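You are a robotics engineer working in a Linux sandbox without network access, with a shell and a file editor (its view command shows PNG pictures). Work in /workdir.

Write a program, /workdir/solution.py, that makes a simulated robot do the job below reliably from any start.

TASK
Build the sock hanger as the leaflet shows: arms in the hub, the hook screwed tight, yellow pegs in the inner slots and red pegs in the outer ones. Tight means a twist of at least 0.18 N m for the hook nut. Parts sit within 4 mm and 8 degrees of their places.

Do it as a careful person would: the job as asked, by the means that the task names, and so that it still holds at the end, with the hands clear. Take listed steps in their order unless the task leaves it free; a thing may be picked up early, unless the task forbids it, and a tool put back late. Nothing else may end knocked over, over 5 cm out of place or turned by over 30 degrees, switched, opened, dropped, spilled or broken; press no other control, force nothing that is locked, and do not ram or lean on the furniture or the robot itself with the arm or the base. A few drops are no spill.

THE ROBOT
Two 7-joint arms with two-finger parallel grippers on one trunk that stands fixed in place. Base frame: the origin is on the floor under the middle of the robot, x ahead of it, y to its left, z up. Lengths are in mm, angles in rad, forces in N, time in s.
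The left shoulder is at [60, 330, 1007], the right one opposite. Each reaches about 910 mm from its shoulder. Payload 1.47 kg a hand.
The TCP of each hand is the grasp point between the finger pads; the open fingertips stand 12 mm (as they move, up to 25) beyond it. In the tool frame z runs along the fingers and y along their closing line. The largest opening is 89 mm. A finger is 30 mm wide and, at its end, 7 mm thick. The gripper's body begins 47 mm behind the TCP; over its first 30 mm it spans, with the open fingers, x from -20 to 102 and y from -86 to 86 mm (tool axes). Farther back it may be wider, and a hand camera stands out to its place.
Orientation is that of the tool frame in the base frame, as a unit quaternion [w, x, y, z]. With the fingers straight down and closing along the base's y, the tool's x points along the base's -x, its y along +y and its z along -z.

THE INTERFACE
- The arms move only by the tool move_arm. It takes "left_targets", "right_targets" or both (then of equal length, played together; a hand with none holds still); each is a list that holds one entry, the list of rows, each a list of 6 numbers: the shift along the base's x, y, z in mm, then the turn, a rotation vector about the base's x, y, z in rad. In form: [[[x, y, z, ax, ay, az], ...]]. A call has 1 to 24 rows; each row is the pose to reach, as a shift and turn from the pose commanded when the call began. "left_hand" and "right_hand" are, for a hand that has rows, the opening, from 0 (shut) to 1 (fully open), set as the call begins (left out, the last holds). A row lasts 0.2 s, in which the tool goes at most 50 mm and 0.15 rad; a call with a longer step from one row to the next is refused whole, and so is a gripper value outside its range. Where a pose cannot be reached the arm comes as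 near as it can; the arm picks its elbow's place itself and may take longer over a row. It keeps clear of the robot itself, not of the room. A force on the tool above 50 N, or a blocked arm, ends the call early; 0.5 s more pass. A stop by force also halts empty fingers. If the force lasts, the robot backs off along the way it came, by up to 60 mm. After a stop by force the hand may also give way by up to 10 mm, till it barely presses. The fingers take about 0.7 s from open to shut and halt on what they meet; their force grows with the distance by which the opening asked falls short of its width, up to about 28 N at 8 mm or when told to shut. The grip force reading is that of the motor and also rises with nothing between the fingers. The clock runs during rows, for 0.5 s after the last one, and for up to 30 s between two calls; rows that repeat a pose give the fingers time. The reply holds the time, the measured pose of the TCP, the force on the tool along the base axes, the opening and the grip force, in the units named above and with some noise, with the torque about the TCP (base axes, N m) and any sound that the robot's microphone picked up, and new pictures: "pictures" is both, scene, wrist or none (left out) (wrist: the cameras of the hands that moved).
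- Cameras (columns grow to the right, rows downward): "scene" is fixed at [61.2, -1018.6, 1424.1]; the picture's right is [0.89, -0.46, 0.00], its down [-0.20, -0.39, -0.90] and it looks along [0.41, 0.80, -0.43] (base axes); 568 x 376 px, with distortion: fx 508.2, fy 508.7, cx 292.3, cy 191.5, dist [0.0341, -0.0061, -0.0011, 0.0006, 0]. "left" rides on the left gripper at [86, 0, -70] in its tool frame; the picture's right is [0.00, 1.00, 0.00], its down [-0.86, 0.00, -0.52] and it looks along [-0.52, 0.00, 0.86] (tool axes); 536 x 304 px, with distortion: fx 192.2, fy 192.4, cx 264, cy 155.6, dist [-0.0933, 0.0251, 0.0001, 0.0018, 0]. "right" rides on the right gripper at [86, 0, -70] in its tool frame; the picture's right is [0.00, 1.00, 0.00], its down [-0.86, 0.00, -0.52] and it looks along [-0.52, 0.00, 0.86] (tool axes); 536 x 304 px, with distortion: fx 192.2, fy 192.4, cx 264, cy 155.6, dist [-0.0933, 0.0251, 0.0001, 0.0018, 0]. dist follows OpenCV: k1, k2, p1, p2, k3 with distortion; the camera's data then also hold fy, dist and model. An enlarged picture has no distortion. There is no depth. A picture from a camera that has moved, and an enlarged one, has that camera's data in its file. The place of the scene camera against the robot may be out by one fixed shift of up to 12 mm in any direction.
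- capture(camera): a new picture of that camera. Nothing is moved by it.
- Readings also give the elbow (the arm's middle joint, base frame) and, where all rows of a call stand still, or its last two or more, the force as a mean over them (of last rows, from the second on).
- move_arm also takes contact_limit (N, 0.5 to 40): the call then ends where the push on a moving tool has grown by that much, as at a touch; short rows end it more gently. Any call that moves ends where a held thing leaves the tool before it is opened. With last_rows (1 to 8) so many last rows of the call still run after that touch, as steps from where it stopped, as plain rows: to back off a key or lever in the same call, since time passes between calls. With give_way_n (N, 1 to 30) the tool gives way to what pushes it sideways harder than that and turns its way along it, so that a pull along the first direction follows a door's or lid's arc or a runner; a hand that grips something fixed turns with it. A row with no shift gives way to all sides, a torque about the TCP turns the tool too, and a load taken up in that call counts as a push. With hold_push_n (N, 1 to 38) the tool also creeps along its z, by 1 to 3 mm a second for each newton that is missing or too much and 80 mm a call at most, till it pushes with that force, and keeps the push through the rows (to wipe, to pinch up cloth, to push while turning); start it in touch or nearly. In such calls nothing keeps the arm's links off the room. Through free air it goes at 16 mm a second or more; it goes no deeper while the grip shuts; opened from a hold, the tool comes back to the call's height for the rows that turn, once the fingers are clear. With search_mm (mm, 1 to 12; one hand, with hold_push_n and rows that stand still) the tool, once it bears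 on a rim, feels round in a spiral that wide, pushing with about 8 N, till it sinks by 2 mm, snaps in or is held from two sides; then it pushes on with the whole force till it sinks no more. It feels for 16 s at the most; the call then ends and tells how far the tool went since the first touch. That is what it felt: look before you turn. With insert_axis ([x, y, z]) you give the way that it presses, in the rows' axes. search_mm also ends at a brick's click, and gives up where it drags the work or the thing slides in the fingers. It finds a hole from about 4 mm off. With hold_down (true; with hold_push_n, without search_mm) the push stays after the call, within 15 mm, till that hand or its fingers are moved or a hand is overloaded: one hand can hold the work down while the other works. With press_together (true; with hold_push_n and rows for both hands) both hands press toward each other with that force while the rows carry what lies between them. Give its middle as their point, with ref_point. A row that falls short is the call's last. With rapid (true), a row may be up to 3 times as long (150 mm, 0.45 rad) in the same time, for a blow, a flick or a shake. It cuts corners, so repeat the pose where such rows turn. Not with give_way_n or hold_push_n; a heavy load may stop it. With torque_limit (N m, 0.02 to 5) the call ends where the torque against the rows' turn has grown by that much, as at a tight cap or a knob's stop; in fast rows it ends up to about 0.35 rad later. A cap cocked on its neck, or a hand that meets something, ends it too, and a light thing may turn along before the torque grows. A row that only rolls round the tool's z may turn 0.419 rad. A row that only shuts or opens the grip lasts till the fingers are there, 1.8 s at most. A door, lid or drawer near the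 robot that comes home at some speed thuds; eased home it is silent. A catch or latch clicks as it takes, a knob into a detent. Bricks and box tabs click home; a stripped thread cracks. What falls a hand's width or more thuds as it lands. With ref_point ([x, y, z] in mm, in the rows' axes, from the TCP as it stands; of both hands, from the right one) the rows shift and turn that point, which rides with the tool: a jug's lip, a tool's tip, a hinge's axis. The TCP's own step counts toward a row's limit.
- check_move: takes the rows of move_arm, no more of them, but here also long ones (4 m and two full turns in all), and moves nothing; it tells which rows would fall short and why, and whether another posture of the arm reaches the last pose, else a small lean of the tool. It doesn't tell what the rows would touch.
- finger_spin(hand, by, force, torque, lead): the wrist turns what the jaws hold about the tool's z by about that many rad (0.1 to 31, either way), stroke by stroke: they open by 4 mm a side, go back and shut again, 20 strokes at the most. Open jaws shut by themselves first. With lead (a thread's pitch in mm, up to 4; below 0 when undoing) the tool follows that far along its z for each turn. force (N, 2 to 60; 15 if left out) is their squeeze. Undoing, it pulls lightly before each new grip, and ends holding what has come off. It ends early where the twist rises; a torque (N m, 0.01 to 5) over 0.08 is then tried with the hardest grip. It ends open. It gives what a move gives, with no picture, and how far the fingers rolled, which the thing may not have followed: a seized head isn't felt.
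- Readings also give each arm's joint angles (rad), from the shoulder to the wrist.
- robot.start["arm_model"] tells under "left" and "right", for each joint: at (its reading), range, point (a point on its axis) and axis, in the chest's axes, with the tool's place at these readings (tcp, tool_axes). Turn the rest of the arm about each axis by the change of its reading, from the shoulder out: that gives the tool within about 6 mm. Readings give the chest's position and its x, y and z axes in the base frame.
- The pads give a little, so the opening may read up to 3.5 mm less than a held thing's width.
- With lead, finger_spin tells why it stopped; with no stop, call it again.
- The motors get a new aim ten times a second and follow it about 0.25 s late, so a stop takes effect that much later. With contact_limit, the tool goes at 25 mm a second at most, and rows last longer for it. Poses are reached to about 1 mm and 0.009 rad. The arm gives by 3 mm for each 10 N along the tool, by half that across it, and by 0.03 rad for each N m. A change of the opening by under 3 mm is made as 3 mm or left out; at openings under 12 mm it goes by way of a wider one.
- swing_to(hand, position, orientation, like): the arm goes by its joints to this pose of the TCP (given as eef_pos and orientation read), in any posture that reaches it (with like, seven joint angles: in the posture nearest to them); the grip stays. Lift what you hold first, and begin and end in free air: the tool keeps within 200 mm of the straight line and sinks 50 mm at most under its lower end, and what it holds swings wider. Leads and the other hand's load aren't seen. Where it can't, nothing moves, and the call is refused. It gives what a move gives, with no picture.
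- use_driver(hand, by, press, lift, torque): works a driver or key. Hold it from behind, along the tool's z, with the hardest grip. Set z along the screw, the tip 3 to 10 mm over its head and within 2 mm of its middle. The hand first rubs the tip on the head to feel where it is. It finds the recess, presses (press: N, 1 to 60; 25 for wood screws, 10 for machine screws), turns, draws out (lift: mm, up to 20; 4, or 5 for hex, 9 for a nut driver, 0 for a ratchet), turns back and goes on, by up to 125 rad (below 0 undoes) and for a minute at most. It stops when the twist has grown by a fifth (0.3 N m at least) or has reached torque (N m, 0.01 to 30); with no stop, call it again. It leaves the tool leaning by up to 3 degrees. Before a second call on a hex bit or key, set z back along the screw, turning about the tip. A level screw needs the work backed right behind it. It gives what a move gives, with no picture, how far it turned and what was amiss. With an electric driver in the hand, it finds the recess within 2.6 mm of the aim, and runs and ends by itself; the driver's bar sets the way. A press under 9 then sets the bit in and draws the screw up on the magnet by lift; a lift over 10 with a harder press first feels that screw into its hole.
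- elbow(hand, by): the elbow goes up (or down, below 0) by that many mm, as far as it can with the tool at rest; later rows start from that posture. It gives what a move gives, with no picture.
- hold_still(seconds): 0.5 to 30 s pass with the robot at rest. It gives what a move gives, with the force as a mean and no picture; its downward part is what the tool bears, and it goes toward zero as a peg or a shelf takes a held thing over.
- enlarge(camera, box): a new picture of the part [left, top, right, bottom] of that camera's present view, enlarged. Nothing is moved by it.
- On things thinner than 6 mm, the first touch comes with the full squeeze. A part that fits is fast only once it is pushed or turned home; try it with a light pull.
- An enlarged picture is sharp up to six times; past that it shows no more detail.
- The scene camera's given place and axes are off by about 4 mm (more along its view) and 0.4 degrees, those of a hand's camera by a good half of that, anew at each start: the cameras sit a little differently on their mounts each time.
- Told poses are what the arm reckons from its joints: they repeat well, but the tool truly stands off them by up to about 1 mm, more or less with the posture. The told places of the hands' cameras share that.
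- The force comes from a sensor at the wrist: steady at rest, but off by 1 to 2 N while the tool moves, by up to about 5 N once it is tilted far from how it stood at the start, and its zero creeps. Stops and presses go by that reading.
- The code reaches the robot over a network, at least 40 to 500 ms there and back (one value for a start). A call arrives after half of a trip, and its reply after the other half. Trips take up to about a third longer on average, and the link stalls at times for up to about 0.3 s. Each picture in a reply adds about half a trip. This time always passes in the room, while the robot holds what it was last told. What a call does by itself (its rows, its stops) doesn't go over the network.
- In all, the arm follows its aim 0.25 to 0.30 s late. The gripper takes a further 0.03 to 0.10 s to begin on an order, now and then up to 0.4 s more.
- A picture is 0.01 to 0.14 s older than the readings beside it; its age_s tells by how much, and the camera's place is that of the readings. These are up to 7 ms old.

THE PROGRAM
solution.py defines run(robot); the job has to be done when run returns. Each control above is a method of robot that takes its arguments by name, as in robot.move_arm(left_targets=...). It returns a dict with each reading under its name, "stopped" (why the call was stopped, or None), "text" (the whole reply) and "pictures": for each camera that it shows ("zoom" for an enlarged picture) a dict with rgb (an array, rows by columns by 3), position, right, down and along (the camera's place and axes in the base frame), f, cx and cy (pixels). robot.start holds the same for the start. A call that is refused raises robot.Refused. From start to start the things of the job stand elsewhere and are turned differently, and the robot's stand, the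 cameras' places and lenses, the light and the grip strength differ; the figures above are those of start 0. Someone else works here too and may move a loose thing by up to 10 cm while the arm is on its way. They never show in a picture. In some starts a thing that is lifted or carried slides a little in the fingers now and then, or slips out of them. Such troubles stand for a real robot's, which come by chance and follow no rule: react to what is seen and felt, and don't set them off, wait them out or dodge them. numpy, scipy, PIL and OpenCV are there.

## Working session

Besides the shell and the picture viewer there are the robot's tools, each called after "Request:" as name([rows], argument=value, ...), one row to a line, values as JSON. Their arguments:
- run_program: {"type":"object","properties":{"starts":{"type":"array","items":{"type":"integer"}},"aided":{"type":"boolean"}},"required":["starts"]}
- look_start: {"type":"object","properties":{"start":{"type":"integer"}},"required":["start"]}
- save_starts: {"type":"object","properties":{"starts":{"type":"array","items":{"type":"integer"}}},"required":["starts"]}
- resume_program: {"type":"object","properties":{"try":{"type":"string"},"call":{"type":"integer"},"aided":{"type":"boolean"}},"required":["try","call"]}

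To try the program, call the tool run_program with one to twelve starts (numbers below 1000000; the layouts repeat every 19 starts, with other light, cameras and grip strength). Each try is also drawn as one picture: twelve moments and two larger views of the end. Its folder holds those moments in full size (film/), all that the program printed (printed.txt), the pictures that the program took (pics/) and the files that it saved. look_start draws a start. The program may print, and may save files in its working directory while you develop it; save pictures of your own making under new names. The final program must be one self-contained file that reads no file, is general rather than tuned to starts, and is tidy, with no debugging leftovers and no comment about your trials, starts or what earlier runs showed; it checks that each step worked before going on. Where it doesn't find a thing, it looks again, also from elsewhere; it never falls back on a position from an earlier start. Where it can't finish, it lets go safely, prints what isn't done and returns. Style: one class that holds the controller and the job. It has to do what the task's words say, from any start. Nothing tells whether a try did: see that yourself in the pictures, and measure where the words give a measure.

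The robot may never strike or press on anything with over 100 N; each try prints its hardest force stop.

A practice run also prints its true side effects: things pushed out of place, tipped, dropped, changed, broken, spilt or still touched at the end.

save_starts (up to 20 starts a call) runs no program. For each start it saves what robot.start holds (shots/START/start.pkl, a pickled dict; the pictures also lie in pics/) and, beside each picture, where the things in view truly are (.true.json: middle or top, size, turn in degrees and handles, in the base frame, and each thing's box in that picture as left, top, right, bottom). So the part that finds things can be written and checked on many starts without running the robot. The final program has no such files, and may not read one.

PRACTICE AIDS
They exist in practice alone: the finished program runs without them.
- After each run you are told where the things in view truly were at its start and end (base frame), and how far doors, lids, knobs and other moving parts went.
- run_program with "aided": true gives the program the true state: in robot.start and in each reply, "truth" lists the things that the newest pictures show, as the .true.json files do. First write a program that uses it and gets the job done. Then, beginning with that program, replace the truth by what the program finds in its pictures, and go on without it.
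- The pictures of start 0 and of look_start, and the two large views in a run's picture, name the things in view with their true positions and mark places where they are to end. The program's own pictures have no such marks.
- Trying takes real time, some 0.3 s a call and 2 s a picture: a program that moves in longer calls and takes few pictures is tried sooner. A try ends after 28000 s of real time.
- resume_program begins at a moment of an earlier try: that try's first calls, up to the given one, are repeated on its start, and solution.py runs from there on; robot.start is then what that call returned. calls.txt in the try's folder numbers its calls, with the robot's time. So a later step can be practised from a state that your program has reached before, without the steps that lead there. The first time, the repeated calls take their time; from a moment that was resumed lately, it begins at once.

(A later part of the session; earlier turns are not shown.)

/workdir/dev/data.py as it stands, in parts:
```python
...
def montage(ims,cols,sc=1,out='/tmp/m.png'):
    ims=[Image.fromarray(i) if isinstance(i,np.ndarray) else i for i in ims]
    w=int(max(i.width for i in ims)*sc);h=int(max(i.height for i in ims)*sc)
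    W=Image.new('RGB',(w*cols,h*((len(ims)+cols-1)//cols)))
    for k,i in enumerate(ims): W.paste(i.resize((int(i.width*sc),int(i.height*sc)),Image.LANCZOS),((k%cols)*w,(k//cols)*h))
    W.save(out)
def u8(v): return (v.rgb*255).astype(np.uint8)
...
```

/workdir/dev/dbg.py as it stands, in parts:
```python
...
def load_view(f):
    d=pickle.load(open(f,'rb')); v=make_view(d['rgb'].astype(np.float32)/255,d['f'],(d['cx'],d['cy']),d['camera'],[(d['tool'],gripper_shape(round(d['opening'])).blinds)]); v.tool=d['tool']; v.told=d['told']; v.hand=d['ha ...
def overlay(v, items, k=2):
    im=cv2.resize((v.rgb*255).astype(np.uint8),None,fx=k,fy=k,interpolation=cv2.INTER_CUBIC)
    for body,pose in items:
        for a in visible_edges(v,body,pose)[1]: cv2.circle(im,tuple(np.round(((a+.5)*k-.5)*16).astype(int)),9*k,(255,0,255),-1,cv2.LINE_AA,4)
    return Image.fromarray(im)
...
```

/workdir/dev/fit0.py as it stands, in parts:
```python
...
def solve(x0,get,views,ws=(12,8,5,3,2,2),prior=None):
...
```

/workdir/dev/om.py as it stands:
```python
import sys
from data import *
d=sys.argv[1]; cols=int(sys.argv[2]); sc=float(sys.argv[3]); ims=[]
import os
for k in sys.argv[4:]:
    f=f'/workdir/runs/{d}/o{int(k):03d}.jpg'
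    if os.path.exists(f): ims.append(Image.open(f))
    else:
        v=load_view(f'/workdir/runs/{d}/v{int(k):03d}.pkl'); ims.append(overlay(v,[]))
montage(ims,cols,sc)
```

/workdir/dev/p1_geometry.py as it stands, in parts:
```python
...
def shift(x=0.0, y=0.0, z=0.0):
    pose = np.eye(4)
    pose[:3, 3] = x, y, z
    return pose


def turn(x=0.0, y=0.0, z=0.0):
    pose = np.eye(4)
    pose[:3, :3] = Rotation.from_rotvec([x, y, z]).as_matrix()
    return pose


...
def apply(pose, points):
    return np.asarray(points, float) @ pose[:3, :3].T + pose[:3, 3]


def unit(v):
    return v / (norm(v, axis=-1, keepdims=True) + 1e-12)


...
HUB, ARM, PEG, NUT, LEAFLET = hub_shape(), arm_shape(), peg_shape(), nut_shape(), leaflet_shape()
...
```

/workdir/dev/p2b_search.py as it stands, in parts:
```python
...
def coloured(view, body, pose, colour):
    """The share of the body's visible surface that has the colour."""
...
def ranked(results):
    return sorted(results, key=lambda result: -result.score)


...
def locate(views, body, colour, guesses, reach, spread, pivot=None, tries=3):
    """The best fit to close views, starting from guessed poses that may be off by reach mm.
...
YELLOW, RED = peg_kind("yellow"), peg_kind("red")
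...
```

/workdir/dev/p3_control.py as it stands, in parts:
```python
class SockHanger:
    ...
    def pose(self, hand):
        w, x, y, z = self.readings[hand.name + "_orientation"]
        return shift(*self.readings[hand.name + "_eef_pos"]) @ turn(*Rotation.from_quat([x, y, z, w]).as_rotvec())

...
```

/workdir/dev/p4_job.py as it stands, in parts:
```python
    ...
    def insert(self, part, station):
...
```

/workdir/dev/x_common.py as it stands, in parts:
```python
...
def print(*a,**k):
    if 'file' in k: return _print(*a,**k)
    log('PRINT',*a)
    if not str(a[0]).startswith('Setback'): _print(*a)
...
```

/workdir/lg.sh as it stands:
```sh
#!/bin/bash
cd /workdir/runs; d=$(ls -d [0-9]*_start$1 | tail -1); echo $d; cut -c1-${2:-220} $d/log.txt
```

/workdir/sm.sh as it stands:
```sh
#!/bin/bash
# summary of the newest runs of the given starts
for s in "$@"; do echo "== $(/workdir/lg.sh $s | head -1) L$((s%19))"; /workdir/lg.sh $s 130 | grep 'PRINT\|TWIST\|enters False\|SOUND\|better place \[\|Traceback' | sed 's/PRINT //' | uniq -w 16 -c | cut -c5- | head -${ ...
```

Request:
run_program(starts=[39,42,43,45,47,49])

```text
start 39: the program ran to its end; ended at 1262 s after 847 calls; force stops 0; side effects: none; picture: runs/023_start39/film.png
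truly, at the start (base frame, mm): sock hanger hub middle [500.0, 298.0, 798.0], turned 27.0 degrees; hanger arm middle [368.0, 565.0, 758.0], turned -94.0 degrees; hanger peg middle [374.0, -8.0, 784.0], turned -93.0 degrees; hanger peg middle [380.0, 96.0, 784.0], turned -93.0 degrees; hanger arm middle [407.0, 536.0, 758.0], turned -88.0 degrees; hanger peg middle [446.0, -64.0, 784.0], turned -93.0 degrees; hanger peg middle [371.0, -60.0, 784.0], turned -93.0 degrees; hanger arm middle [498.0, 564.0, 755.0], turned -104.0 degrees; hanger peg middle [452.0, 40.0, 784.0], turned -93.0 degrees; hanger peg middle [449.0, -12.0, 784.0], turned -93.0 degrees; hanger arm middle [598.0, 520.0, 752.0], turned -34.0 degrees; hanger peg middle [377.0, 44.0, 784.0], turned -93.0 degrees; hanger peg middle [455.0, 92.0, 784.0], turned -93.0 degrees; hook nut middle [588.0, 65.0, 773.0], turned -26.0 degrees; hanger peg board middle [465.0, 13.0, 758.0], turned -93.0 degrees; yellow plug middle [674.0, -67.0, 754.0], turned -90.0 degrees
truly, at the end (base frame, mm): sock hanger hub middle [500.0, 295.0, 798.0], turned 21.0 degrees; hanger arm middle [525.0, 226.0, 835.0], turned -70.0 degrees; hanger peg middle [475.0, 361.0, 821.0], turned 111.0 degrees; hanger peg middle [391.0, 255.0, 821.0], turned -160.0 degrees; hanger arm middle [475.0, 363.0, 835.0], turned 111.0 degrees; hanger peg middle [567.0, 319.0, 821.0], turned 21.0 degrees; hanger peg middle [608.0, 335.0, 821.0], turned 21.0 degrees; hanger arm middle [431.0, 270.0, 835.0], turned -160.0 degrees; hanger peg middle [433.0, 270.0, 821.0], turned -160.0 degrees; hanger peg middle [540.0, 186.0, 821.0], turned -70.0 degrees; hanger arm middle [568.0, 320.0, 835.0], turned 21.0 degrees; hanger peg middle [525.0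, 227.0, 821.0], turned -70.0 degrees; hanger peg middle [459.0, 403.0, 821.0], turned -70.0 degrees; hook nut middle [500.0, 295.0, 887.0], turned 16.0 degrees; hanger arm board middle [468.0, 558.0, 748.0], turned -94.0 degrees
The sock hanger is built.

start 42: the program ran to its end; ended at 1260 s after 822 calls; force stops 0; side effects: none; picture: runs/023_start42/film.png
truly, at the start (base frame, mm): sock hanger hub middle [411.0, 187.0, 798.0], turned 154.0 degrees; hanger arm middle [291.0, 561.0, 753.0], turned -165.0 degrees; hanger peg middle [336.0, -167.0, 784.0], turned -86.0 degrees; hanger peg middle [328.0, -63.0, 784.0], turned -86.0 degrees; hanger arm middle [332.0, 353.0, 753.0], turned -139.0 degrees; hanger peg middle [415.0, -213.0, 784.0], turned -86.0 degrees; hanger peg middle [340.0, -218.0, 784.0], turned -86.0 degrees; hanger arm middle [468.0, 494.0, 755.0], turned 92.0 degrees; hanger peg middle [407.0, -109.0, 784.0], turned -86.0 degrees; hanger peg middle [411.0, -161.0, 784.0], turned -86.0 degrees; hanger arm middle [530.0, 461.0, 755.0], turned -85.0 degrees; hanger peg middle [332.0, -115.0, 784.0], turned -86.0 degrees; hanger peg middle [403.0, -57.0, 784.0], turned -86.0 degrees; hook nut middle [495.0, -221.0, 773.0], turned 75.0 degrees; hanger peg board middle [424.0, -134.0, 758.0], turned -86.0 degrees; sock hanger leaflet middle [740.0, 115.0, 873.0], turned -87.0 degrees
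truly, at the end (base frame, mm): sock hanger hub middle [406.0, 187.0, 798.0], turned 152.0 degrees; hanger arm middle [471.0, 154.0, 835.0], turned -27.0 degrees; hanger peg middle [342.0, 221.0, 821.0], turned 153.0 degrees; hanger peg middle [303.0, 241.0, 821.0], turned 152.0 degrees; hanger arm middle [341.0, 221.0, 835.0], turned 153.0 degrees; hanger peg middle [373.0, 124.0, 821.0], turned -117.0 degrees; hanger peg middle [509.0, 134.0, 821.0], turned -28.0 degrees; hanger arm middle [372.0, 123.0, 835.0], turned -117.0 degrees; hanger peg middle [439.0, 251.0, 821.0], turned 63.0 degrees; hanger peg middle [459.0, 290.0, 821.0], turned 63.0 degrees; hanger arm middle [440.0, 252.0, 835.0], turned 63.0 degrees; hanger peg middle [469.0, 155.0, 821.0], turned -28.0 degrees; hanger peg middle [353.0, 84.0, 821.0], turned -117.0 degrees; hook nut middle [406.0, 187.0, 887.0], turned 57.0 degrees; hanger arm board middle [412.0, 476.0, 748.0], turned -85.0 degrees
The sock hanger is built.

start 43: the program ran to its end; ended at 1206 s after 799 calls; force stops 0; side effects: none; picture: runs/023_start43/film.png
truly, at the start (base frame, mm): sock hanger hub middle [660.0, 143.0, 798.0], turned 151.0 degrees; hanger arm middle [473.0, 304.0, 752.0], turned -150.0 degrees; hanger peg middle [486.0, -247.0, 784.0], turned -91.0 degrees; hanger peg middle [488.0, -143.0, 784.0], turned -91.0 degrees; hanger arm middle [646.0, 383.0, 756.0], turned 167.0 degrees; hanger peg middle [561.0, -301.0, 784.0], turned -91.0 degrees; hanger peg middle [486.0, -299.0, 784.0], turned -91.0 degrees; hanger arm middle [418.0, 449.0, 751.0], turned -91.0 degrees; hanger peg middle [562.0, -197.0, 784.0], turned -91.0 degrees; hanger peg middle [561.0, -249.0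, 784.0], turned -91.0 degrees; hanger arm middle [676.0, 511.0, 755.0], turned 46.0 degrees; hanger peg middle [487.0, -195.0, 784.0], turned -91.0 degrees; hanger peg middle [563.0, -145.0, 784.0], turned -91.0 degrees; hook nut middle [609.0, -127.0, 773.0], turned 103.0 degrees; hanger peg board middle [577.0, -223.0, 758.0], turned -91.0 degrees
truly, at the end (base frame, mm): sock hanger hub middle [514.0, 52.0, 798.0], turned 151.0 degrees; hanger arm middle [549.0, 116.0, 835.0], turned 62.0 degrees; hanger peg middle [576.0, 18.0, 821.0], turned -28.0 degrees; hanger peg middle [569.0, 153.0, 821.0], turned 62.0 degrees; hanger arm middle [449.0, 86.0, 835.0], turned 152.0 degrees; hanger peg middle [548.0, 114.0, 821.0], turned 63.0 degrees; hanger peg middle [412.0, 106.0, 821.0], turned 152.0 degrees; hanger arm middle [478.0, -12.0, 835.0], turned -119.0 degrees; hanger peg middle [451.0, 85.0, 821.0], turned 152.0 degrees; hanger peg middle [615.0, -4.0, 821.0], turned -28.0 degrees; hanger arm middle [578.0, 16.0, 835.0], turned -29.0 degrees; hanger peg middle [479.0, -11.0, 821.0], turned -119.0 degrees; hanger peg middle [458.0, -49.0, 821.0], turned -118.0 degrees; hook nut middle [514.0, 52.0, 887.0], turned 58.0 degrees
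The sock hanger is built.

start 45: the program ran to its end; ended at 1435 s after 951 calls; force stops 0; side effects: none; picture: runs/023_start45/film.png
truly, at the start (base frame, mm): sock hanger hub middle [482.0, 107.0, 798.0], turned 13.0 degrees; hanger arm middle [397.0, 338.0, 755.0], turned 179.0 degrees; hanger peg middle [372.0, -218.0, 784.0], turned -89.0 degrees; hanger peg middle [370.0, -114.0, 784.0], turned -89.0 degrees; hanger arm middle [360.0, 500.0, 755.0], turned -88.0 degrees; hanger peg middle [447.0, -269.0, 784.0], turned -89.0 degrees; hanger peg middle [372.0, -270.0, 784.0], turned -89.0 degrees; hanger arm middle [573.0, 311.0, 754.0], turned -24.0 degrees; hanger peg middle [446.0, -165.0, 784.0], turned -89.0 degrees; hanger peg middle [446.0, -217.0, 784.0], turned -89.0 degrees; hanger arm middle [573.0, 464.0, 755.0], turned 169.0 degrees; hanger peg middle [371.0, -166.0, 784.0], turned -89.0 degrees; hanger peg middle [445.0, -113.0, 784.0], turned -89.0 degrees; hook nut middle [403.0, -324.0, 771.0], turned -97.0 degrees; hanger peg board middle [461.0, -190.0, 758.0], turned -89.0 degrees; sock hanger leaflet middle [796.0, 105.0, 873.0], turned -89.0 degrees
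truly, at the end (base frame, mm): sock hanger hub middle [557.0, 225.0, 798.0], turned 12.0 degrees; hanger arm middle [542.0, 296.0, 835.0], turned 102.0 degrees; hanger peg middle [626.0, 239.0, 821.0], turned 12.0 degrees; hanger peg middle [580.0, 112.0, 821.0], turned 102.0 degrees; hanger arm middle [571.0, 153.0, 835.0], turned -78.0 degrees; hanger peg middle [543.0, 295.0, 821.0], turned 100.0 degrees; hanger peg middle [443.0, 202.0, 821.0], turned -168.0 degrees; hanger arm middle [628.0, 239.0, 835.0], turned 12.0 degrees; hanger peg middle [486.0, 210.0, 821.0], turned -169.0 degrees; hanger peg middle [533.0, 337.0, 821.0], turned 102.0 degrees; hanger arm middle [485.0, 210.0, 835.0], turned -168.0 degrees; hanger peg middle [571.0, 155.0, 821.0], turned -78.0 degrees; hanger peg middle [670.0, 249.0, 821.0], turned 12.0 degrees; hook nut middle [557.0, 225.0, 887.0], turned 6.0 degrees; hanger arm board middle [480.0, 424.0, 748.0], turned -92.0 degrees
The sock hanger is built.

start 47: the program ran to its end; ended at 2853 s after 1770 calls; force stops 0; side effects: none; picture: runs/023_start47/film.png
truly, at the start (base frame, mm): sock hanger hub middle [706.0, 0.0, 798.0], turned -79.0 degrees; hanger arm middle [732.0, 493.0, 755.0], turned -81.0 degrees; hanger peg middle [518.0, -281.0, 784.0], turned -93.0 degrees; hanger peg middle [524.0, -177.0, 784.0], turned -93.0 degrees; hanger arm middle [575.0, 410.0, 758.0], turned -89.0 degrees; hanger peg middle [590.0, -337.0, 784.0], turned -93.0 degrees; hanger peg middle [515.0, -333.0, 784.0], turned -93.0 degrees; hanger arm middle [734.0, 264.0, 747.0], turned 16.0 degrees; hanger peg middle [596.0, -233.0, 784.0], turned -93.0 degrees; hanger peg middle [593.0, -285.0,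 784.0], turned -93.0 degrees; hanger arm middle [679.0, 383.0, 755.0], turned -15.0 degrees; hanger peg middle [521.0, -229.0, 784.0], turned -93.0 degrees; hanger peg middle [599.0, -181.0, 784.0], turned -93.0 degrees; hook nut middle [664.0, -166.0, 773.0], turned -116.0 degrees; hanger peg board middle [609.0, -259.0, 758.0], turned -93.0 degrees
truly, at the end (base frame, mm): sock hanger hub middle [526.0, 17.0, 798.0], turned -79.0 degrees; hanger arm middle [539.0, -55.0, 835.0], turned -79.0 degrees; hanger peg middle [535.0, -281.0, 803.0], turned -94.0 degrees; hanger peg middle [524.0, -177.0, 784.0], turned -93.0 degrees; hanger arm middle [512.0, 89.0, 835.0], turned 101.0 degrees; hanger peg middle [513.0, 87.0, 821.0], turned 101.0 degrees; hanger peg middle [515.0, -332.0, 784.0], turned -93.0 degrees; hanger arm middle [597.0, 31.0, 835.0], turned 11.0 degrees; hanger peg middle [456.0, 4.0, 821.0], turned -169.0 degrees; hanger peg middle [593.0, -285.0, 784.0], turned -93.0 degrees; hanger arm middle [454.0, 3.0, 835.0], turned -169.0 degrees; hanger peg middle [539.0, -53.0, 821.0], turned -79.0 degrees; hanger peg middle [599.0, -181.0, 784.0], turned -93.0 degrees; hook nut middle [526.0, 17.0, 887.0], turned 6.0 degrees
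Not done: 1 x yellow peg not mounted, 4 x red peg not mounted

start 49: the program ran to its end; ended at 1858 s after 1219 calls; force stops 0; side effects: none; picture: runs/023_start49/film.png
truly, at the start (base frame, mm): sock hanger hub middle [550.0, 109.0, 798.0], turned 149.0 degrees; hanger arm middle [350.0, 507.0, 753.0], turned 179.0 degrees; hanger peg middle [364.0, -177.0, 784.0], turned -90.0 degrees; hanger peg middle [365.0, -73.0, 784.0], turned -90.0 degrees; hanger arm middle [430.0, 367.0, 756.0], turned -99.0 degrees; hanger peg middle [439.0, -229.0, 784.0], turned -90.0 degrees; hanger peg middle [364.0, -229.0, 784.0], turned -90.0 degrees; hanger arm middle [490.0, 543.0, 755.0], turned -10.0 degrees; hanger peg middle [440.0, -125.0, 784.0], turned -90.0 degrees; hanger peg middle [439.0, -177.0, 784.0], turned -90.0 degrees; hanger arm middle [529.0, 376.0, 756.0], turned -169.0 degrees; hanger peg middle [365.0, -125.0, 784.0], turned -90.0 degrees; hanger peg middle [440.0, -73.0, 784.0], turned -90.0 degrees; hook nut middle [539.0, -94.0, 773.0], turned -76.0 degrees; hanger peg board middle [454.0, -152.0, 758.0], turned -90.0 degrees; red plug middle [674.0, -293.0, 754.0], turned -90.0 degrees
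truly, at the end (base frame, mm): sock hanger hub middle [555.0, 104.0, 798.0], turned 146.0 degrees; hanger arm middle [615.0, 63.0, 835.0], turned -34.0 degrees; hanger peg middle [515.0, 45.0, 821.0], turned -124.0 degrees; hanger peg middle [491.0, 8.0, 821.0], turned -124.0 degrees; hanger arm middle [495.0, 145.0, 835.0], turned 146.0 degrees; hanger peg middle [496.0, 143.0, 821.0], turned 146.0 degrees; hanger peg middle [459.0, 169.0, 821.0], turned -34.0 degrees; hanger arm middle [515.0, 43.0, 835.0], turned -124.0 degrees; hanger peg middle [595.0, 163.0, 821.0], turned 56.0 degrees; hanger peg middle [651.0, 39.0, 821.0], turned -35.0 degrees; hanger arm middle [596.0, 164.0, 835.0], turned 55.0 degrees; hanger peg middle [614.0, 63.0, 821.0], turned -34.0 degrees; hanger peg middle [621.0, 199.0, 821.0], turned 56.0 degrees; hook nut middle [555.0, 104.0, 887.0], turned 51.0 degrees; hanger arm board middle [461.0, 447.0, 748.0], turned -89.0 degrees
The sock hanger is built.
```

```bash
cd /workdir; N=16 ./sm.sh 39 42 43 45 47 49 | cut -c1-130
```

```text
== 023_start39 L1
  2 INJECTED DROP arm source [405.68 597.13 823.01] [-88.82  -0.02   0.55]
  1 Setback 1: the arm has slipped out of the fingers
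  1   TWIST 0.32 7
  1 INJECTED DROP yellow peg source [451.    39.06 914.67] [86.56 -1.13  0.01]
  1 Setback 2: the yellow peg has slipped out of the fingers
  1     SOUND 659 heard: thud
  1 Setback 3: the left hand was stopped on its way: stopped (left hand): the held thing left the tool; the commanded pose is no
  1   enters False dz 20.3 [-0.3  0.2  0.6]
  1 Setback 4: the red peg has slipped out of the fingers
  1 The sock hanger is built.
== 023_start42 L4
  1 INJECTED DROP hook nut way [442.73  -6.46 941.63] [ 92.07 -89.37 162.28]
  1     SOUND 236 heard: thud
  1 Setback 1: the hook nut has slipped out of the fingers
  1   TWIST 0.29 8
  1 INJECTED DROP red peg source [ 340.33 -219.22  916.03] [94.36 -1.27  0.25]
  1     SOUND 624 heard: thud
  1 Setback 2: the red peg has slipped out of the fingers
  1 The sock hanger is built.
== 023_start43 L5
  1 better place [509.75  52.16 844.6 ] [61.22  0.    0.  ] [9.05]
  1   TWIST 0.33 6
  1 INJECTED DROP yellow peg way [503.77 -64.51 940.18] [88.75 -1.18  0.53]
  1     SOUND 509 heard: thud
  1 Setback 1: the yellow peg has slipped out of the fingers
  1 Setback 2: the yellow peg is not seen in its place
  1 The sock hanger is built.
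== 023_start45 L7
  1   TWIST 0.32 8
  1 INJECTED DROP yellow peg source [ 371.29 -219.    915.1 ] [91.3  -1.11 -0.09]
  1 Setback 1: the yellow peg has slipped out of the fingers
  1 INJECTED DROP yellow peg source [ 445.71 -165.96  916.47] [90.82 -1.2  -0.19]
  1 Setback 2: the yellow peg has slipped out of the fingers
  1 INJECTED DROP red peg way [475.11  55.77 941.14] [91.16 -1.44 -0.47]
  1 Setback 3: the red peg has slipped out of the fingers
  1 better place [557.63 224.57 844.85] [11.59  0.    0.  ] [24.86]
  1 Setback 4: there is no way to bring the red peg to its place
  3   enters False dz 60.9 [-0.1 -0.6  2.8]
  1 The sock hanger is built.
== 023_start47 L9
  1 better place [525.7   15.78 844.17] [10.87  0.    0.  ] [37.26]
  1   TWIST 0.26 6
  1 INJECTED DROP yellow peg source [ 517.63 -280.22  915.5 ] [87.78 -1.43 -0.33]
  1 Setback 1: the yellow peg has slipped out of the fingers
  1 Setback 2: the yellow peg has to be looked for
  1 Setback 3: the yellow peg has to be looked for
  1 Setback 4: the yellow peg is no longer where it was
  1 Setback 5: the yellow peg is no longer where it was
  1 Setback 6: the yellow peg is no longer where it was
  1 Setback 7: the yellow peg has to be looked for
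  1 Setback 8: the yellow peg has to be looked for
  1 Setback 9: the yellow peg is no longer where it was
  1 Setback 10: the yellow peg is no longer where it was
  1 Setback 11: the yellow peg is no longer where it was
  1 Setback 12: the yellow peg is no longer where it was
  1 Setback 13: the fingers did not close well on the yellow peg
== 023_start49 L11
  1   TWIST 0.37 6
  1 INJECTED DROP red peg way [485.16  -5.28 939.61] [89.42 -1.38 -0.2 ]
  1 Setback 1: the red peg has slipped out of the fingers
  1 Setback 2: the red peg has to be looked for
  1 Setback 3: the red peg has to be looked for
  1 Setback 4: the red peg has to be looked for
  1 Setback 5: the red peg has to be looked for
  1 Setback 6: the red peg has to be looked for
  1     SOUND 938 heard: thud, thud
  1 Setback 7: the red peg has to be looked for
  1 INJECTED DROP red peg source [363.44 -74.52 914.33] [89.21 -1.13 -0.27]
  1 Setback 8: the red peg has slipped out of the fingers
  1 INJECTED DROP red peg source [365.19 -71.96 914.71] [-91.21  -1.63  -1.29]
  1 Setback 9: the red peg has slipped out of the fingers
  1 The sock hanger is built.
```

```bash
cd /workdir && ./lg.sh 47 170 | sed -n '/INJECTED/,$p' | grep -v "audit\|view_hanger\|STOCK\|^STEP" | sed 's/^SURVEY.*hub[^)]*)/SURVEY/' | head -90
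```

```text
PRINT INJECTED DROP yellow peg source [ 517.63 -280.22  915.5 ] [87.78 -1.43 -0.33]
  plan yellow peg [('right', [1.0, -1.0, 15.0], [-0.0, 0.0, -1.0], 0.0, 0.0), ('right', [1.0, -1.0, 15.0], [-0.0, 0.0, -1.0], 0.0, 3.9)] 0.2s call 473
PRINT Setback 1: the yellow peg has slipped out of the fingers
SURVEY, ('red', 514, -332, 784), ('red', 522, -179, 784), ('red', 597, -181, 784), ('red', 592, -283, 784), ('yel', 520, -229, 784),
    loc inspect yellow v[132, 133] s=0.33 n=48 d=[ -0.7  16.1 -51.5] [ 3.4 -2.1 -1.1]
    loc inspect yellow v[132, 133] s=0.43 n=34 d=[-1.2  0.6 -3.7] [ 3.4  0.6 -2. ]
    loc inspect yellow v[132, 133] s=0.43 n=15 d=[ 0.4 -6.   3.2] [4.  1.5 1.1]
PRINT Setback 2: the yellow peg has to be looked for
SURVEY, ('red', 514, -332, 784), ('red', 522, -179, 784), ('red', 597, -181, 784), ('red', 592, -283, 784), ('yel', 521, -225, 784),
    loc inspect yellow v[147, 148] s=0.46 n=54 d=[ -2.3   3.4 -28.3] [ 5.5  0.1 -1.7]
    loc inspect yellow v[147, 148] s=0.53 n=55 d=[-5.2  1.8  1.1] [2.5 2.  5.8]
    loc inspect yellow v[147, 148] s=0.55 n=55 d=[-0.4  1.8  0.2] [ 1.4  0.5 -1.3]
PRINT Setback 3: the yellow peg has to be looked for
SURVEY, ('red', 514, -332, 784), ('red', 522, -179, 784), ('red', 597, -181, 784), ('red', 592, -283, 784), ('yel', 520, -225, 784),
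    loc inspect yellow v[164, 165] s=0.37 n=130 d=[ 2.4 -0.4 15.7] [-1.8 10.3  2.8]
    loc inspect yellow v[164, 165] s=0.38 n=129 d=[-0.2  0.7 -0.7] [-2.6  1.1  1.4]
    loc inspect yellow v[164, 165] s=0.47 n=115 d=[ 0.1  1.3 -0.8] [-7.9  4.9  0.3]
  plan yellow peg [('right', [0.0, 0.0, 16.0], [0.0, 0.0, -1.0], 0.1, 0.4), ('right', [0.0, 0.0, 16.0], [0.0, 0.0, -1.0], 0.0, 0.1)] 0.2s call 634
    loc seize yellow v[166] s=0.43 n=64 d=[-0.1  0.  -0.5] [-0.3  0.3 -0.1]
PRINT Setback 4: the yellow peg is no longer where it was
    loc inspect yellow v[169, 170] s=0.76 n=128 d=[ 0.9 -3.1  0.3] [-0.2 -1.  15.7]
    loc inspect yellow v[169, 170] s=0.73 n=128 d=[0. 0. 0.] [-0.2  0.6  0.1]
    loc inspect yellow v[169, 170] s=0.73 n=128 d=[0. 0. 0.] [-0.2  0.6  0.1]
  plan yellow peg [('right', [0.0, 0.0, 16.0], [0.0, 0.0, -1.0], 0.0, 0.0), ('right', [0.0, 0.0, 16.0], [0.0, 0.0, -1.0], 0.0, 0.1)] 0.1s call 656
    loc seize yellow v[171] s=0.80 n=53 d=[-0.1  0.1  0.2] [ 0.8  0.  -0.5]
    loc seize yellow v[172] s=0.79 n=31 d=[-0.6 -0.2  0.2] [1.4 0.  0.3]
    loc check_load yellow v[173] s=0.83 n=46 d=[-0.   0.   0.1] [-0.9  0.2 -0. ]
  plan yellow peg [('right', [-1.0, 0.0, 16.0], [0.0, 0.0, -1.0], 0.0, 0.0), ('right', [-1.0, 0.0, 16.0], [0.0, 0.0, -1.0], 0.0, 0.2)] 0.1s call 666
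    loc check_load yellow v[174] s=0.73 n=46 d=[ 0.1 -0.1  0.1] [-0.   0.1  0. ]
    loc check_load yellow v[175] s=0.66 n=46 d=[ 0.1 -0.3  0.1] [ 0.1 -0.1  0. ]
    loc sight None v[176] s=0.87 n=326 d=[-0.3  1.3 -0.2] [-0.2  0.1  0.3]
    loc sight teal v[176] s=0.90 n=99 d=[-0.5 -0.1 -0. ] [0.1 0.1 0.3]
    stop 675 stopped in row 19 (right hand): the force on the tool changed by as much as was asked; the commanded
  enters True dz 4.2 [ 0.8 -0.7 -1.2]
    loc sight None v[177] s=0.85 n=228 d=[0.1 0.6 0.4] [-0.1  0.2 -0. ]
    loc sight teal v[177] s=0.85 n=70 d=[-0.3  0.1  0.4] [ 0.1  0.  -0.1]
    loc sight None v[178] s=0.85 n=351 d=[ 0.   0.3 -0.2] [-0.1  0.1 -0. ]
    loc sight teal v[178] s=0.92 n=95 d=[-0.4  0.   0.1] [0.1 0.  0.1]
    loc confirm yellow v[179] s=0.88 n=39 d=[-0.1 -0.3  1.4] [ 0.8 -0.2 -0. ]
  MOUNTED yellow peg [ 0.32 -0.16  1.37] [0.   0.77 0.4 ]
    loc inspect yellow v[180, 181] s=0.50 n=104 d=[ 0.3 -0.1 -0.2] [ 0.5  0.5 -0.3]
    loc inspect yellow v[180, 181] s=0.49 n=111 d=[-0.1  0.2 -0.8] [-1.4  0.2  0.5]
    loc inspect yellow v[180, 181] s=0.49 n=111 d=[-0.1  0.2 -0.8] [-1.4  0.2  0.5]
  plan yellow peg [('right', [0.0, 0.0, 16.0], [0.0, 0.0, -1.0], 0.1, 0.5), ('right', [0.0, 0.0, 16.0], [0.0, 0.0, -1.0], 0.0, 0.1)] 0.1s call 687
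    loc seize yellow v[182] s=0.25 n=64 d=[ 0.2 -0.2 -0.1] [ 0.2 -0.9  0.6]
PRINT Setback 5: the yellow peg is no longer where it was
    loc inspect yellow v[185, 186] s=0.48 n=109 d=[-0.3 -0.1 -0.1] [1.3 3.2 0.1]
    loc inspect yellow v[185, 186] s=0.42 n=116 d=[-0.3 -0.3  1.1] [ 2.1  0.6 -0.1]
    loc inspect yellow v[185, 186] s=0.42 n=116 d=[-0.3 -0.3  1.1] [ 2.1  0.6 -0.1]
  plan yellow peg [('right', [0.0, 0.0, 16.0], [0.0, 0.0, -1.0], 0.3, 0.6), ('right', [0.0, 0.0, 16.0], [0.0, 0.0, -1.0], 0.5, 0.1)] 0.2s call 710
    loc seize yellow v[187] s=0.32 n=66 d=[ 0.1  0.1 -0.4] [-0.3  0.8 -0.3]
PRINT Setback 6: the yellow peg is no longer where it was
    loc inspect yellow v[190, 191] s=0.35 n=125 d=[0.3 0.1 0.4] [1.4 4.3 1.9]
    loc inspect yellow v[190, 191] s=0.42 n=125 d=[-0.   0.3 -1. ] [0.4 0.8 1.5]
    loc inspect yellow v[190, 191] s=0.42 n=125 d=[ 0.1 -0.  -0. ] [0.2 0.2 0.6]
PRINT Setback 7: the yellow peg has to be looked for
SURVEY, ('red', 514, -332, 784), ('red', 522, -179, 784), ('red', 597, -181, 784), ('red', 592, -283, 784), ('yel', 817, -307, 784)]
    loc inspect yellow v[207, 208] s=0.32 n=96 d=[-5.7  1.6 -5.4] [-8.9  3.3 -1.4]
    loc inspect yellow v[207, 208] s=0.36 n=95 d=[-5.5 -2.3  6.6] [-3.2  2.1  0.2]
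    loc inspect yellow v[207, 208] s=0.42 n=88 d=[ 6.6 -0.5 -1.6] [ 0.  -6.6  2.2]
PRINT Setback 8: the yellow peg has to be looked for
SURVEY, ('red', 514, -332, 784), ('red', 522, -179, 784), ('red', 597, -181, 784), ('red', 592, -283, 784), ('yel', 551, -284, 784)]
    loc inspect yellow v[222, 223] s=0.33 n=113 d=[-0.7 -0.8  1.4] [ 1.3  8.  -3.5]
    loc inspect yellow v[222, 223] s=0.47 n=123 d=[ 2.4  1.8 12.4] [ 0.9  2.1 -0.8]
    loc inspect yellow v[222, 223] s=0.47 n=124 d=[-0. -0. -0.] [ 0.5 -0.2 -0.1]
  plan yellow peg [('right', [0.0, 0.0, 16.0], [0.0, 0.0, -1.0], 0.1, 0.0), ('right', [0.0, 0.0, 16.0], [0.0, 0.0, -1.0], 0.5, 0.1)] 0.1s call 840
    loc seize yellow v[224] s=0.35 n=77 d=[ 0.1 -0.5  0. ] [ 0.2  0.5 -0.4]
PRINT Setback 9: the yellow peg is no longer where it was
    loc inspect yellow v[227, 228] s=0.44 n=103 d=[0.5 0.4 1.1] [0.5 7.4 0.6]
    loc inspect yellow v[227, 228] s=0.46 n=102 d=[-0.   0.  -0.1] [-0.4  0.4  0.2]
    loc inspect yellow v[227, 228] s=0.46 n=104 d=[-0.   0.1  0.3] [-0.5 -0.7 -0.4]
  plan yellow peg [('right', [0.0, 0.0, 16.0], [0.0, 0.0, -1.0], 0.3, 0.3), ('right', [0.0, 0.0, 16.0], [0.0, 0.0, -1.0], 1.0, 0.1)] 0.2s call 862
    loc seize yellow v[229] s=0.34 n=64 d=[ 0.3 -0.8  0.5] [-0.2 -0.3  0.6]
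PRINT Setback 10: the yellow peg is no longer where it was
    loc inspect yellow v[232, 233] s=0.50 n=94 d=[-0.2 -2.6 -1.2] [-3.  -0.5 -0.2]
    loc inspect yellow v[232, 233] s=0.48 n=96 d=[-0.   0.1 -0.2] [-0.8 -0.   0.5]
    loc inspect yellow v[232, 233] s=0.48 n=96 d=[-0.   0.1 -0.2] [-0.8 -0.   0.5]
  plan yellow peg [('right', [0.0, 0.0, 16.0], [0.0, 0.0, -1.0], 0.3, 0.6), ('right', [0.0, 0.0, 16.0], [0.0, 0.0, -1.0], 1.0, 0.1)] 0.2s call 884
    loc seize yellow v[234] s=0.27 n=63 d=[ 0.2 -0.9  0.1] [ 0.5 -0.8  1.2]
PRINT Setback 11: the yellow peg is no longer where it was
    loc inspect yellow v[237, 238] s=0.50 n=111 d=[-0.1  0.  -0. ] [-1.2  2.6  0.7]
    loc inspect yellow v[237, 238] s=0.49 n=111 d=[ 0.  0. -0.] [-0.   0.2  0. ]
    loc inspect yellow v[237, 238] s=0.49 n=111 d=[ 0.  0. -0.] [-0.   0.2  0. ]
  plan yellow peg [('right', [0.0, 0.0, 16.0], [0.0, 0.0, -1.0], 0.5, 0.4), ('right', [0.0, 0.0, 16.0], [0.0, 0.0, -1.0], 1.5, 0.1)] 0.2s call 907
    loc seize yellow v[239] s=0.37 n=65 d=[ 0.2  0.  -0.3] [ 0.4  1.  -0.1]
PRINT Setback 12: the yellow peg is no longer where it was
    loc inspect yellow v[242, 243] s=0.49 n=116 d=[ 0.  -0.2  0.7] [ 0.2  2.7 -2.4]
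    loc inspect yellow v[242, 243] s=0.48 n=124 d=[ 0.1 -0.2  0. ] [ 1.2  1.7 -1. ]
    loc inspect yellow v[242, 243] s=0.48 n=124 d=[ 0.1 -0.2  0. ] [ 1.2  1.7 -1. ]
  plan yellow peg [('right', [4.0, 0.0, 18.0], [-0.3, 0.0, -1.0], 0.6, 0.3), ('right', [4.0, 0.0, 18.0], [-0.3, 0.0, -1.0], 0.7, 1.0)] 0.2s call 930
```

```bash
cd /workdir/dev && python om.py ../runs/023_start47 3 0.4 132 133 147 148 164 165 180 181 182 222 223 224
```

```text
(no output)
```

View /tmp/m.png

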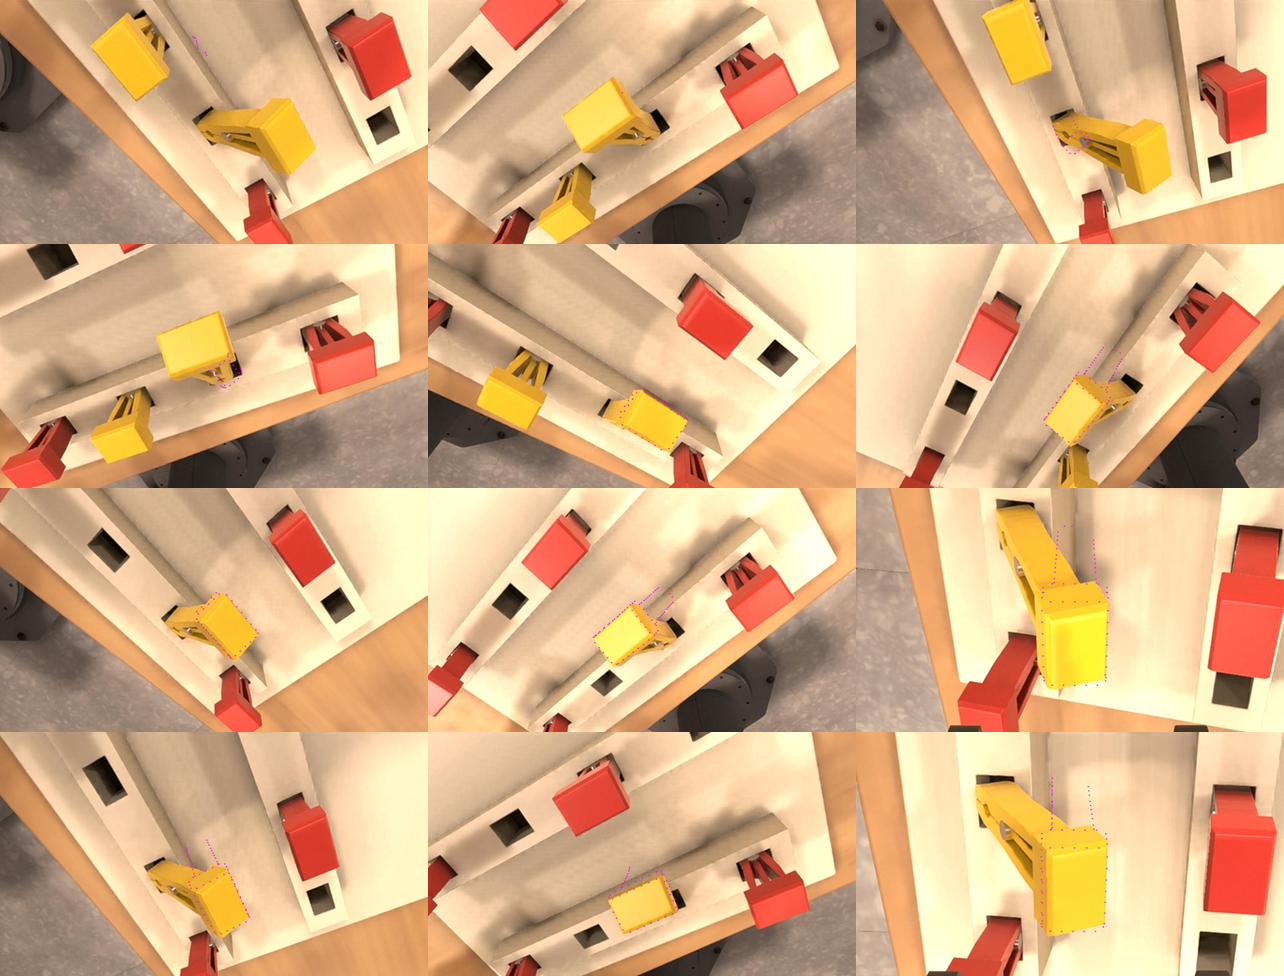

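```bash
cd /workdir && F='s/^SURVEY.*hub[^)]*)/SURVEY/'; ./lg.sh 49 200 | sed -n '/INJECTED/,/MOUNTED/p' | grep -v "audit\|view_hanger\|STOCK\|^STEP\|loc sight" | sed "$F" | awk '/loc inspect/{k=$4; if(k!=p){print}; p=k; next}{print}' | cut -c1-170 | head -40; echo; ./lg.sh 39 200 | grep -B7 -A12 "SOUND 659" | grep -v "audit\|view_hanger" | cut -c1-200;  ./lg.sh 39 200 | grep -B9 -A1 "Setback 4" | cut -c1-200
```

```text
PRINT INJECTED DROP red peg way [485.16  -5.28 939.61] [89.42 -1.38 -0.2 ]
  plan red peg [('left', [1.0, -0.0, 15.0], [-0.0, 0.0, -1.0], 0.0, 0.0), ('left', [1.0, -0.0, 15.0], [-0.0, 0.0, -1.0], 0.0, 4.6)] 0.1s call 629
PRINT Setback 1: the red peg has slipped out of the fingers
SURVEY, ('red', 366, -75, 784), ('red', 474, -43, 784)]
    loc inspect red v[178, 179] s=0.31 n=82 d=[ 17.1  14.8 -12.6] [ 8.  -3.2 -0.7]
PRINT Setback 2: the red peg has to be looked for
SURVEY, ('red', 365, -75, 784), ('red', 694, -255, 759)]
    loc inspect red v[193, 194] s=0.30 n=169 d=[28.8  5.8 18. ] [0.9 3.6 1.2]
PRINT Setback 3: the red peg has to be looked for
SURVEY, ('red', 365, -76, 784), ('red', 697, -300, 753)]
    loc inspect red v[210, 211] s=0.33 n=161 d=[-0.8  2.1  0.1] [-1.8 -1.6  1.3]
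PRINT Setback 4: the red peg has to be looked for
SURVEY, ('red', 367, -76, 784), ('red', 673, -243, 784)]
    loc inspect red v[227, 228] s=0.41 n=77 d=[ 10.6 -13.3  -4.4] [6.7 6.9 0.4]
PRINT Setback 5: the red peg has to be looked for
SURVEY, ('red', 365, -75, 784), ('red', 694, -255, 759)]
    loc inspect red v[242, 243] s=0.34 n=159 d=[ -5.7 -31.3 -59.2] [-0.6 14.1 -0.4]
PRINT Setback 6: the red peg has to be looked for
SURVEY, ('red', 366, -74, 784), ('red', 482, -23, 759)]
    SOUND 938 heard: thud, thud
    loc inspect red v[259, 260] s=0.11 n=153 d=[17.8 -2.5 49.9] [-0.3 -1.4  2. ]
PRINT Setback 7: the red peg has to be looked for
SURVEY, ('red', 560, -67, 759), ('red', 366, -75, 784)]
    loc inspect red v[276, 277] s=0.62 n=190 d=[ 0.6 -0.7  2.3] [8.5 1.7 0.2]
  plan red peg [('right', [-22.0, 0.0, -52.0], [1.0, 0.0, 0.0], 0.0, 0.0), ('left', [0.0, 0.0, 16.0], [0.0, 0.0, -1.0], 0.8, 0.0), ('left', [0.0, 0.0, 16.0], [0.0, 0.0, -
    loc seize red v[278] s=0.81 n=101 d=[-0.2  2.  -1.9] [-1.1 -1.4  0.1]
    loc seize red v[279] s=0.78 n=30 d=[-0.2  0.1  0.7] [ 0.4 -0.2 -0.2]
    loc check_load red v[280] s=0.75 n=30 d=[-0.   1.  -0.5] [-0.4 -0.   0. ]
  plan red peg [('right', [-22.0, 0.0, -53.0], [1.0, 0.0, -0.0], 0.0, 0.0), ('left', [0.0, 0.0, 16.0], [0.0, 0.0, -1.0], 0.8, 0.0), ('left', [0.0, 0.0, 16.0], [0.0, 0.0, 
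    loc check_load red v[281] s=0.74 n=29 d=[-0.2  3.1 -2.7] [-2.2 -0.   0.1]
  plan red peg [('right', [-24.0, -0.0, -55.0], [1.0, 0.0, 0.0], 0.0, 0.0), ('left', [0.0, 0.0, 16.0], [0.0, 0.0, -1.0], 0.8, 0.0), ('left', [0.0, 0.0, 16.0], [0.0, 0.0, 
    loc check_load red v[282] s=0.74 n=29 d=[0.  0.3 0.1] [ 0.   0.2 -0.1]
    loc seize red v[283] s=0.79 n=68 d=[ 0.3 -2.1  1.1] [-1.5  0.1  0.3]
    loc seize red v[284] s=0.85 n=46 d=[-0.  -1.  -1.3] [-1.5 -0.2 -0.1]
    loc check_load red v[285] s=0.78 n=47 d=[ 0.  -0.7 -0.1] [-0.   0.  -0.1]
  plan red peg [('left', [-0.0, 0.0, 18.0], [0.0, -0.0, -1.0], 0.0, 0.0), ('left', [-0.0, 0.0, 18.0], [0.0, -0.0, -1.0], 0.0, 0.2)] 0.1s call 1024
    loc check_load red v[286] s=0.79 n=50 d=[ 0.2  0.3 -1.2] [ 1.3 -0.6  0.1]
    loc check_load red v[287] s=0.75 n=51 d=[0.1 0.  0.1] [-0.   0.2 -0. ]
    stop 1035 stopped in row 19 (left hand): the force on the tool changed by as much as was asked; the commanded 
  enters True dz 4.1 [ 0.1 -0.3 -0.2]

    loc inspect red v[171, 172] s=0.69 n=109 d=[-0.  0. -0.] [ 0.   0.  -0.1]
  plan red peg [('left', [0.0, 0.0, 16.0], [0.0, 0.0, -1.0], 0.0, 0.0), ('left', [0.0, 0.0, 16.0], [0.0, 0.0, -1.0], 0.0, 0.1)] 0.2s call 644
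    loc seize red v[173] s=0.77 n=53 d=[-1.   1.3  0.1] [-1.1 -0.1 -0.4]
    loc seize red v[174] s=0.67 n=39 d=[-0.1 -1.8 -0.1] [ 1.5 -0.  -2.1]
    loc check_load red v[175] s=0.82 n=53 d=[-0.1  0.7 -0.9] [ 0.3 -0.2 -0. ]
  plan red peg [('left', [2.0, 1.0, 17.0], [-0.0, 0.0, -1.0], 0.0, 0.0), ('left', [2.0, 1.0, 17.0], [-0.0, 0.0, -1.0], 0.0, 0.5)] 0.2s call 658
    stop 659 stopped (left hand): the held thing left the tool; the commanded pose is now the measured one
    SOUND 659 heard: thud
PRINT Setback 3: the left hand was stopped on its way: stopped (left hand): the held thing left the tool; the commanded pose is now the measured one
STOCK call 659
    loc seize red v[194] s=0.82 n=31 d=[ 0.  -0.2  0. ] [ 1.   0.7 -0.4]
    loc check_load red v[195] s=0.84 n=46 d=[ 0.6 -0.5  0.9] [-0.8 -1.3 -0.1]
  plan red peg [('left', [1.0, 0.0, 15.0], [0.0, 0.0, -1.0], 0.0, 0.0), ('left', [1.0, 0.0, 15.0], [0.0, 0.0, -1.0], 0.0, 0.2)] 0.2s call 716
    loc check_load red v[196] s=0.73 n=46 d=[ 0.1 -0.5  0.4] [ 0.3  0.  -0. ]
    loc check_load red v[197] s=0.74 n=46 d=[-0.  -0.1  0.1] [ 0.1 -0.1 -0.1]
    loc sight None v[198] s=0.82 n=233 d=[0.3 0.4 0.7] [-0.1  0.1  0.1]
    loc sight teal v[198] s=0.92 n=60 d=[-0.1  0.2  0.1] [-0.  0.  0.]
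    stop 725 stopped in row 12 (left hand): the held thing left the tool; the commanded pose is now the measured 
  enters False dz 20.3 [-0.3  0.2  0.6]
PRINT Setback 4: the red peg has slipped out of the fingers
STOCK call 728
```

```bash
cd /workdir/dev && sed -n 930,942p ../runs/023_start49/calls.txt | cut -c1-150; python - <<'EOF'
from data import *
R='../runs/023_start49/'
ims=[Image.open(R+f'o{n:03d}.jpg') if glob.glob(R+f'o{n:03d}.jpg') else Image.fromarray(u8(load_view(R+f'v{n:03d}.pkl'))).resize((1072,608)) for n in (178,179,180,181,259,260,261,262,276)]
montage(ims,3,.4)
EOF
```

```text
930 1420.9 s enlarge
931 1424.8 s swing_to
932 1425.7 s move_arm
933 1427.5 s swing_to
934 1429.1 s swing_to
935 1430.0 s move_arm
936 1430.2 s enlarge
937 1432.8 s swing_to
938 1433.8 s swing_to
939 1434.7 s move_arm
940 1434.8 s enlarge
941 1438.8 s swing_to
942 1441.2 s swing_to
```

View /tmp/m.png

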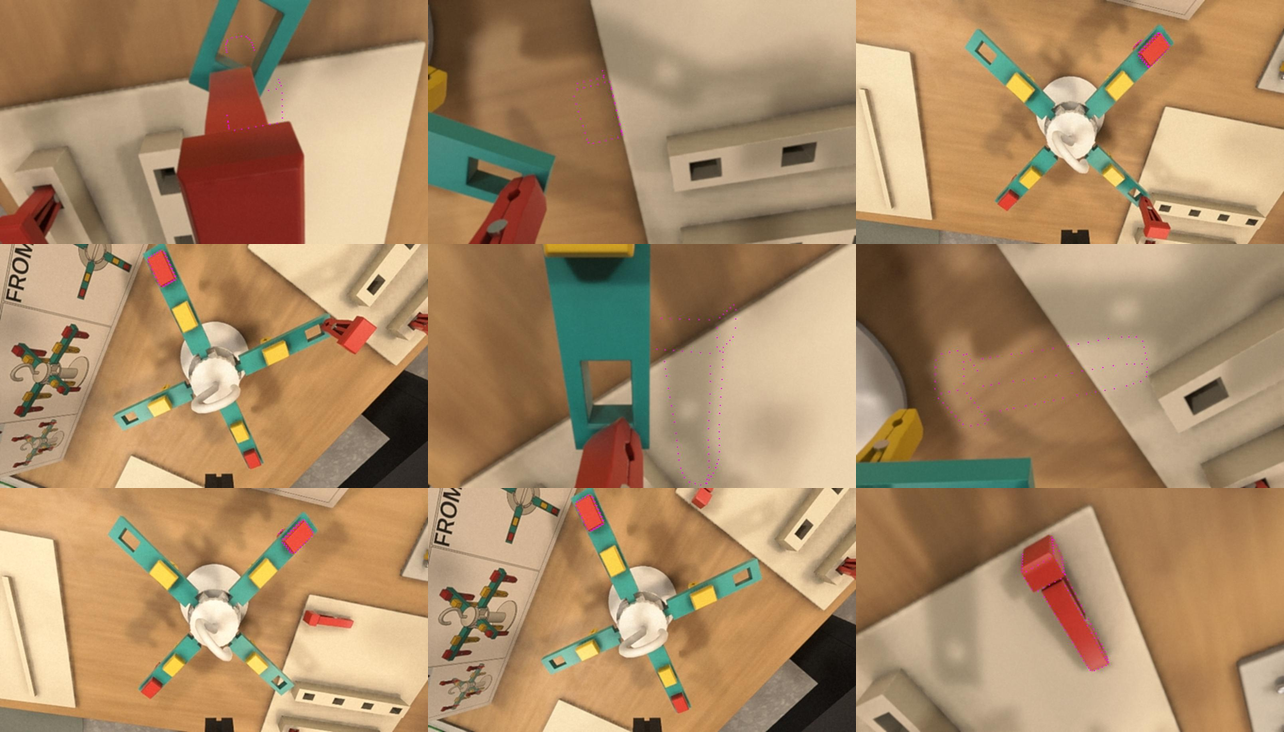

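```bash
cd /workdir/dev && cat > /tmp/t6.py <<'EOF'
import sys,re,os; sys.path.insert(0,'/workdir/dev')
from data import *
N=int(sys.argv[1]); T=int(sys.argv[2])
TUM=[turn(*v) for v in Rotation.random(N,0).as_rotvec()]
cases=[('023_start47',n,'yellow') for n in (132,147,164,180,185,190,222,227)]+[('023_start49',n,'red') for n in (276,193,210,227,242)]+[('020_start30',158,'red')]
ims=[]
for run,n,col in cases:
    vs=[load_view(f'/workdir/runs/{run}/v{k:03d}.pkl') for k in (n,n+1)]
    # centre: where the middle rays meet
    A=np.zeros((3,3));b=np.zeros(3)
    for v in vs:
        r=unit(v.camera[:3,:3]@np.r_[(v.size/2-v.middle)/v.f,1]); P=np.eye(3)-np.outer(r,r); A+=P; b+=P@v.camera[:3,3]
    c=np.linalg.solve(A,b)
    if run[-2:]=='47': c=np.array([535,-281,803.])+np.random.default_rng(n).normal(0,6,3)
    t=time.time()
    r=locate(vs,PEG,col,[shift(*c)@R@shift(*-PEG.centre) for R in TUM],25,(10,10,10,.25,.25,.25),None,T)
    s0=r.score
    for _ in range(2):
        r=ranked([r,locate(vs,PEG,col,[r.pose@f for f in YELLOW.flips],4,(6,6,6,.15,.15,.15),None,8)])[0]
    print(run[-2:],n,f'{s0:.2f} {r.score:.2f} n={r.count}',apply(r.pose,PEG.centre).round(),r.pose[:3,2].round(2),f'{max(coloured(v,PEG,r.pose,col) for v in vs):.2f} {time.time()-t:.1f}s',flush=True)
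    ims.append(overlay(vs[0],[(PEG,r.pose)]))
montage(ims,4,.3)
EOF
python /tmp/t6.py 1500 30
```

```text
47 132 0.39 0.39 n=132 [ 544. -295.  808.] [0.3  0.37 0.88] 1.00 2.0s
47 147 0.51 0.71 n=153 [ 535. -281.  804.] [ 0.53 -0.04  0.85] 1.00 2.0s
47 164 0.58 0.58 n=134 [ 535. -284.  804.] [0.53 0.07 0.85] 1.00 2.1s
47 180 0.52 0.52 n=146 [ 537. -284.  803.] [0.48 0.07 0.87] 1.00 2.0s
47 185 0.47 0.48 n=138 [ 537. -276.  804.] [ 0.46 -0.18  0.87] 0.95 2.0s
47 190 0.63 0.72 n=151 [ 535. -280.  803.] [ 0.53 -0.07  0.85] 0.99 2.0s
47 222 0.78 0.78 n=130 [ 536. -282.  803.] [ 0.51 -0.02  0.86] 1.00 2.0s
47 227 0.66 0.72 n=150 [ 535. -280.  804.] [ 0.53 -0.07  0.84] 1.00 2.0s
49 276 0.54 0.63 n=189 [561. -68. 756.] [-0.    0.99  0.14] 0.99 2.0s
49 193 0.29 0.29 n=147 [ 675. -275.  697.] [-0.04 -0.37 -0.93] 0.79 2.0s
49 210 0.31 0.31 n=181 [ 694. -296.  756.] [ 0.99 -0.08  0.12] 0.58 2.0s
49 227 0.31 0.32 n=152 [ 678. -258.  776.] [-0.1   0.23 -0.97] 1.00 2.0s
49 242 0.29 0.33 n=166 [ 695. -249.  749.] [ 0.98  0.19 -0.09] 0.26 2.0s
30 158 0.30 0.30 n=164 [ 695. -249.  750.] [ 0.98  0.18 -0.11] 0.26 2.0s
```

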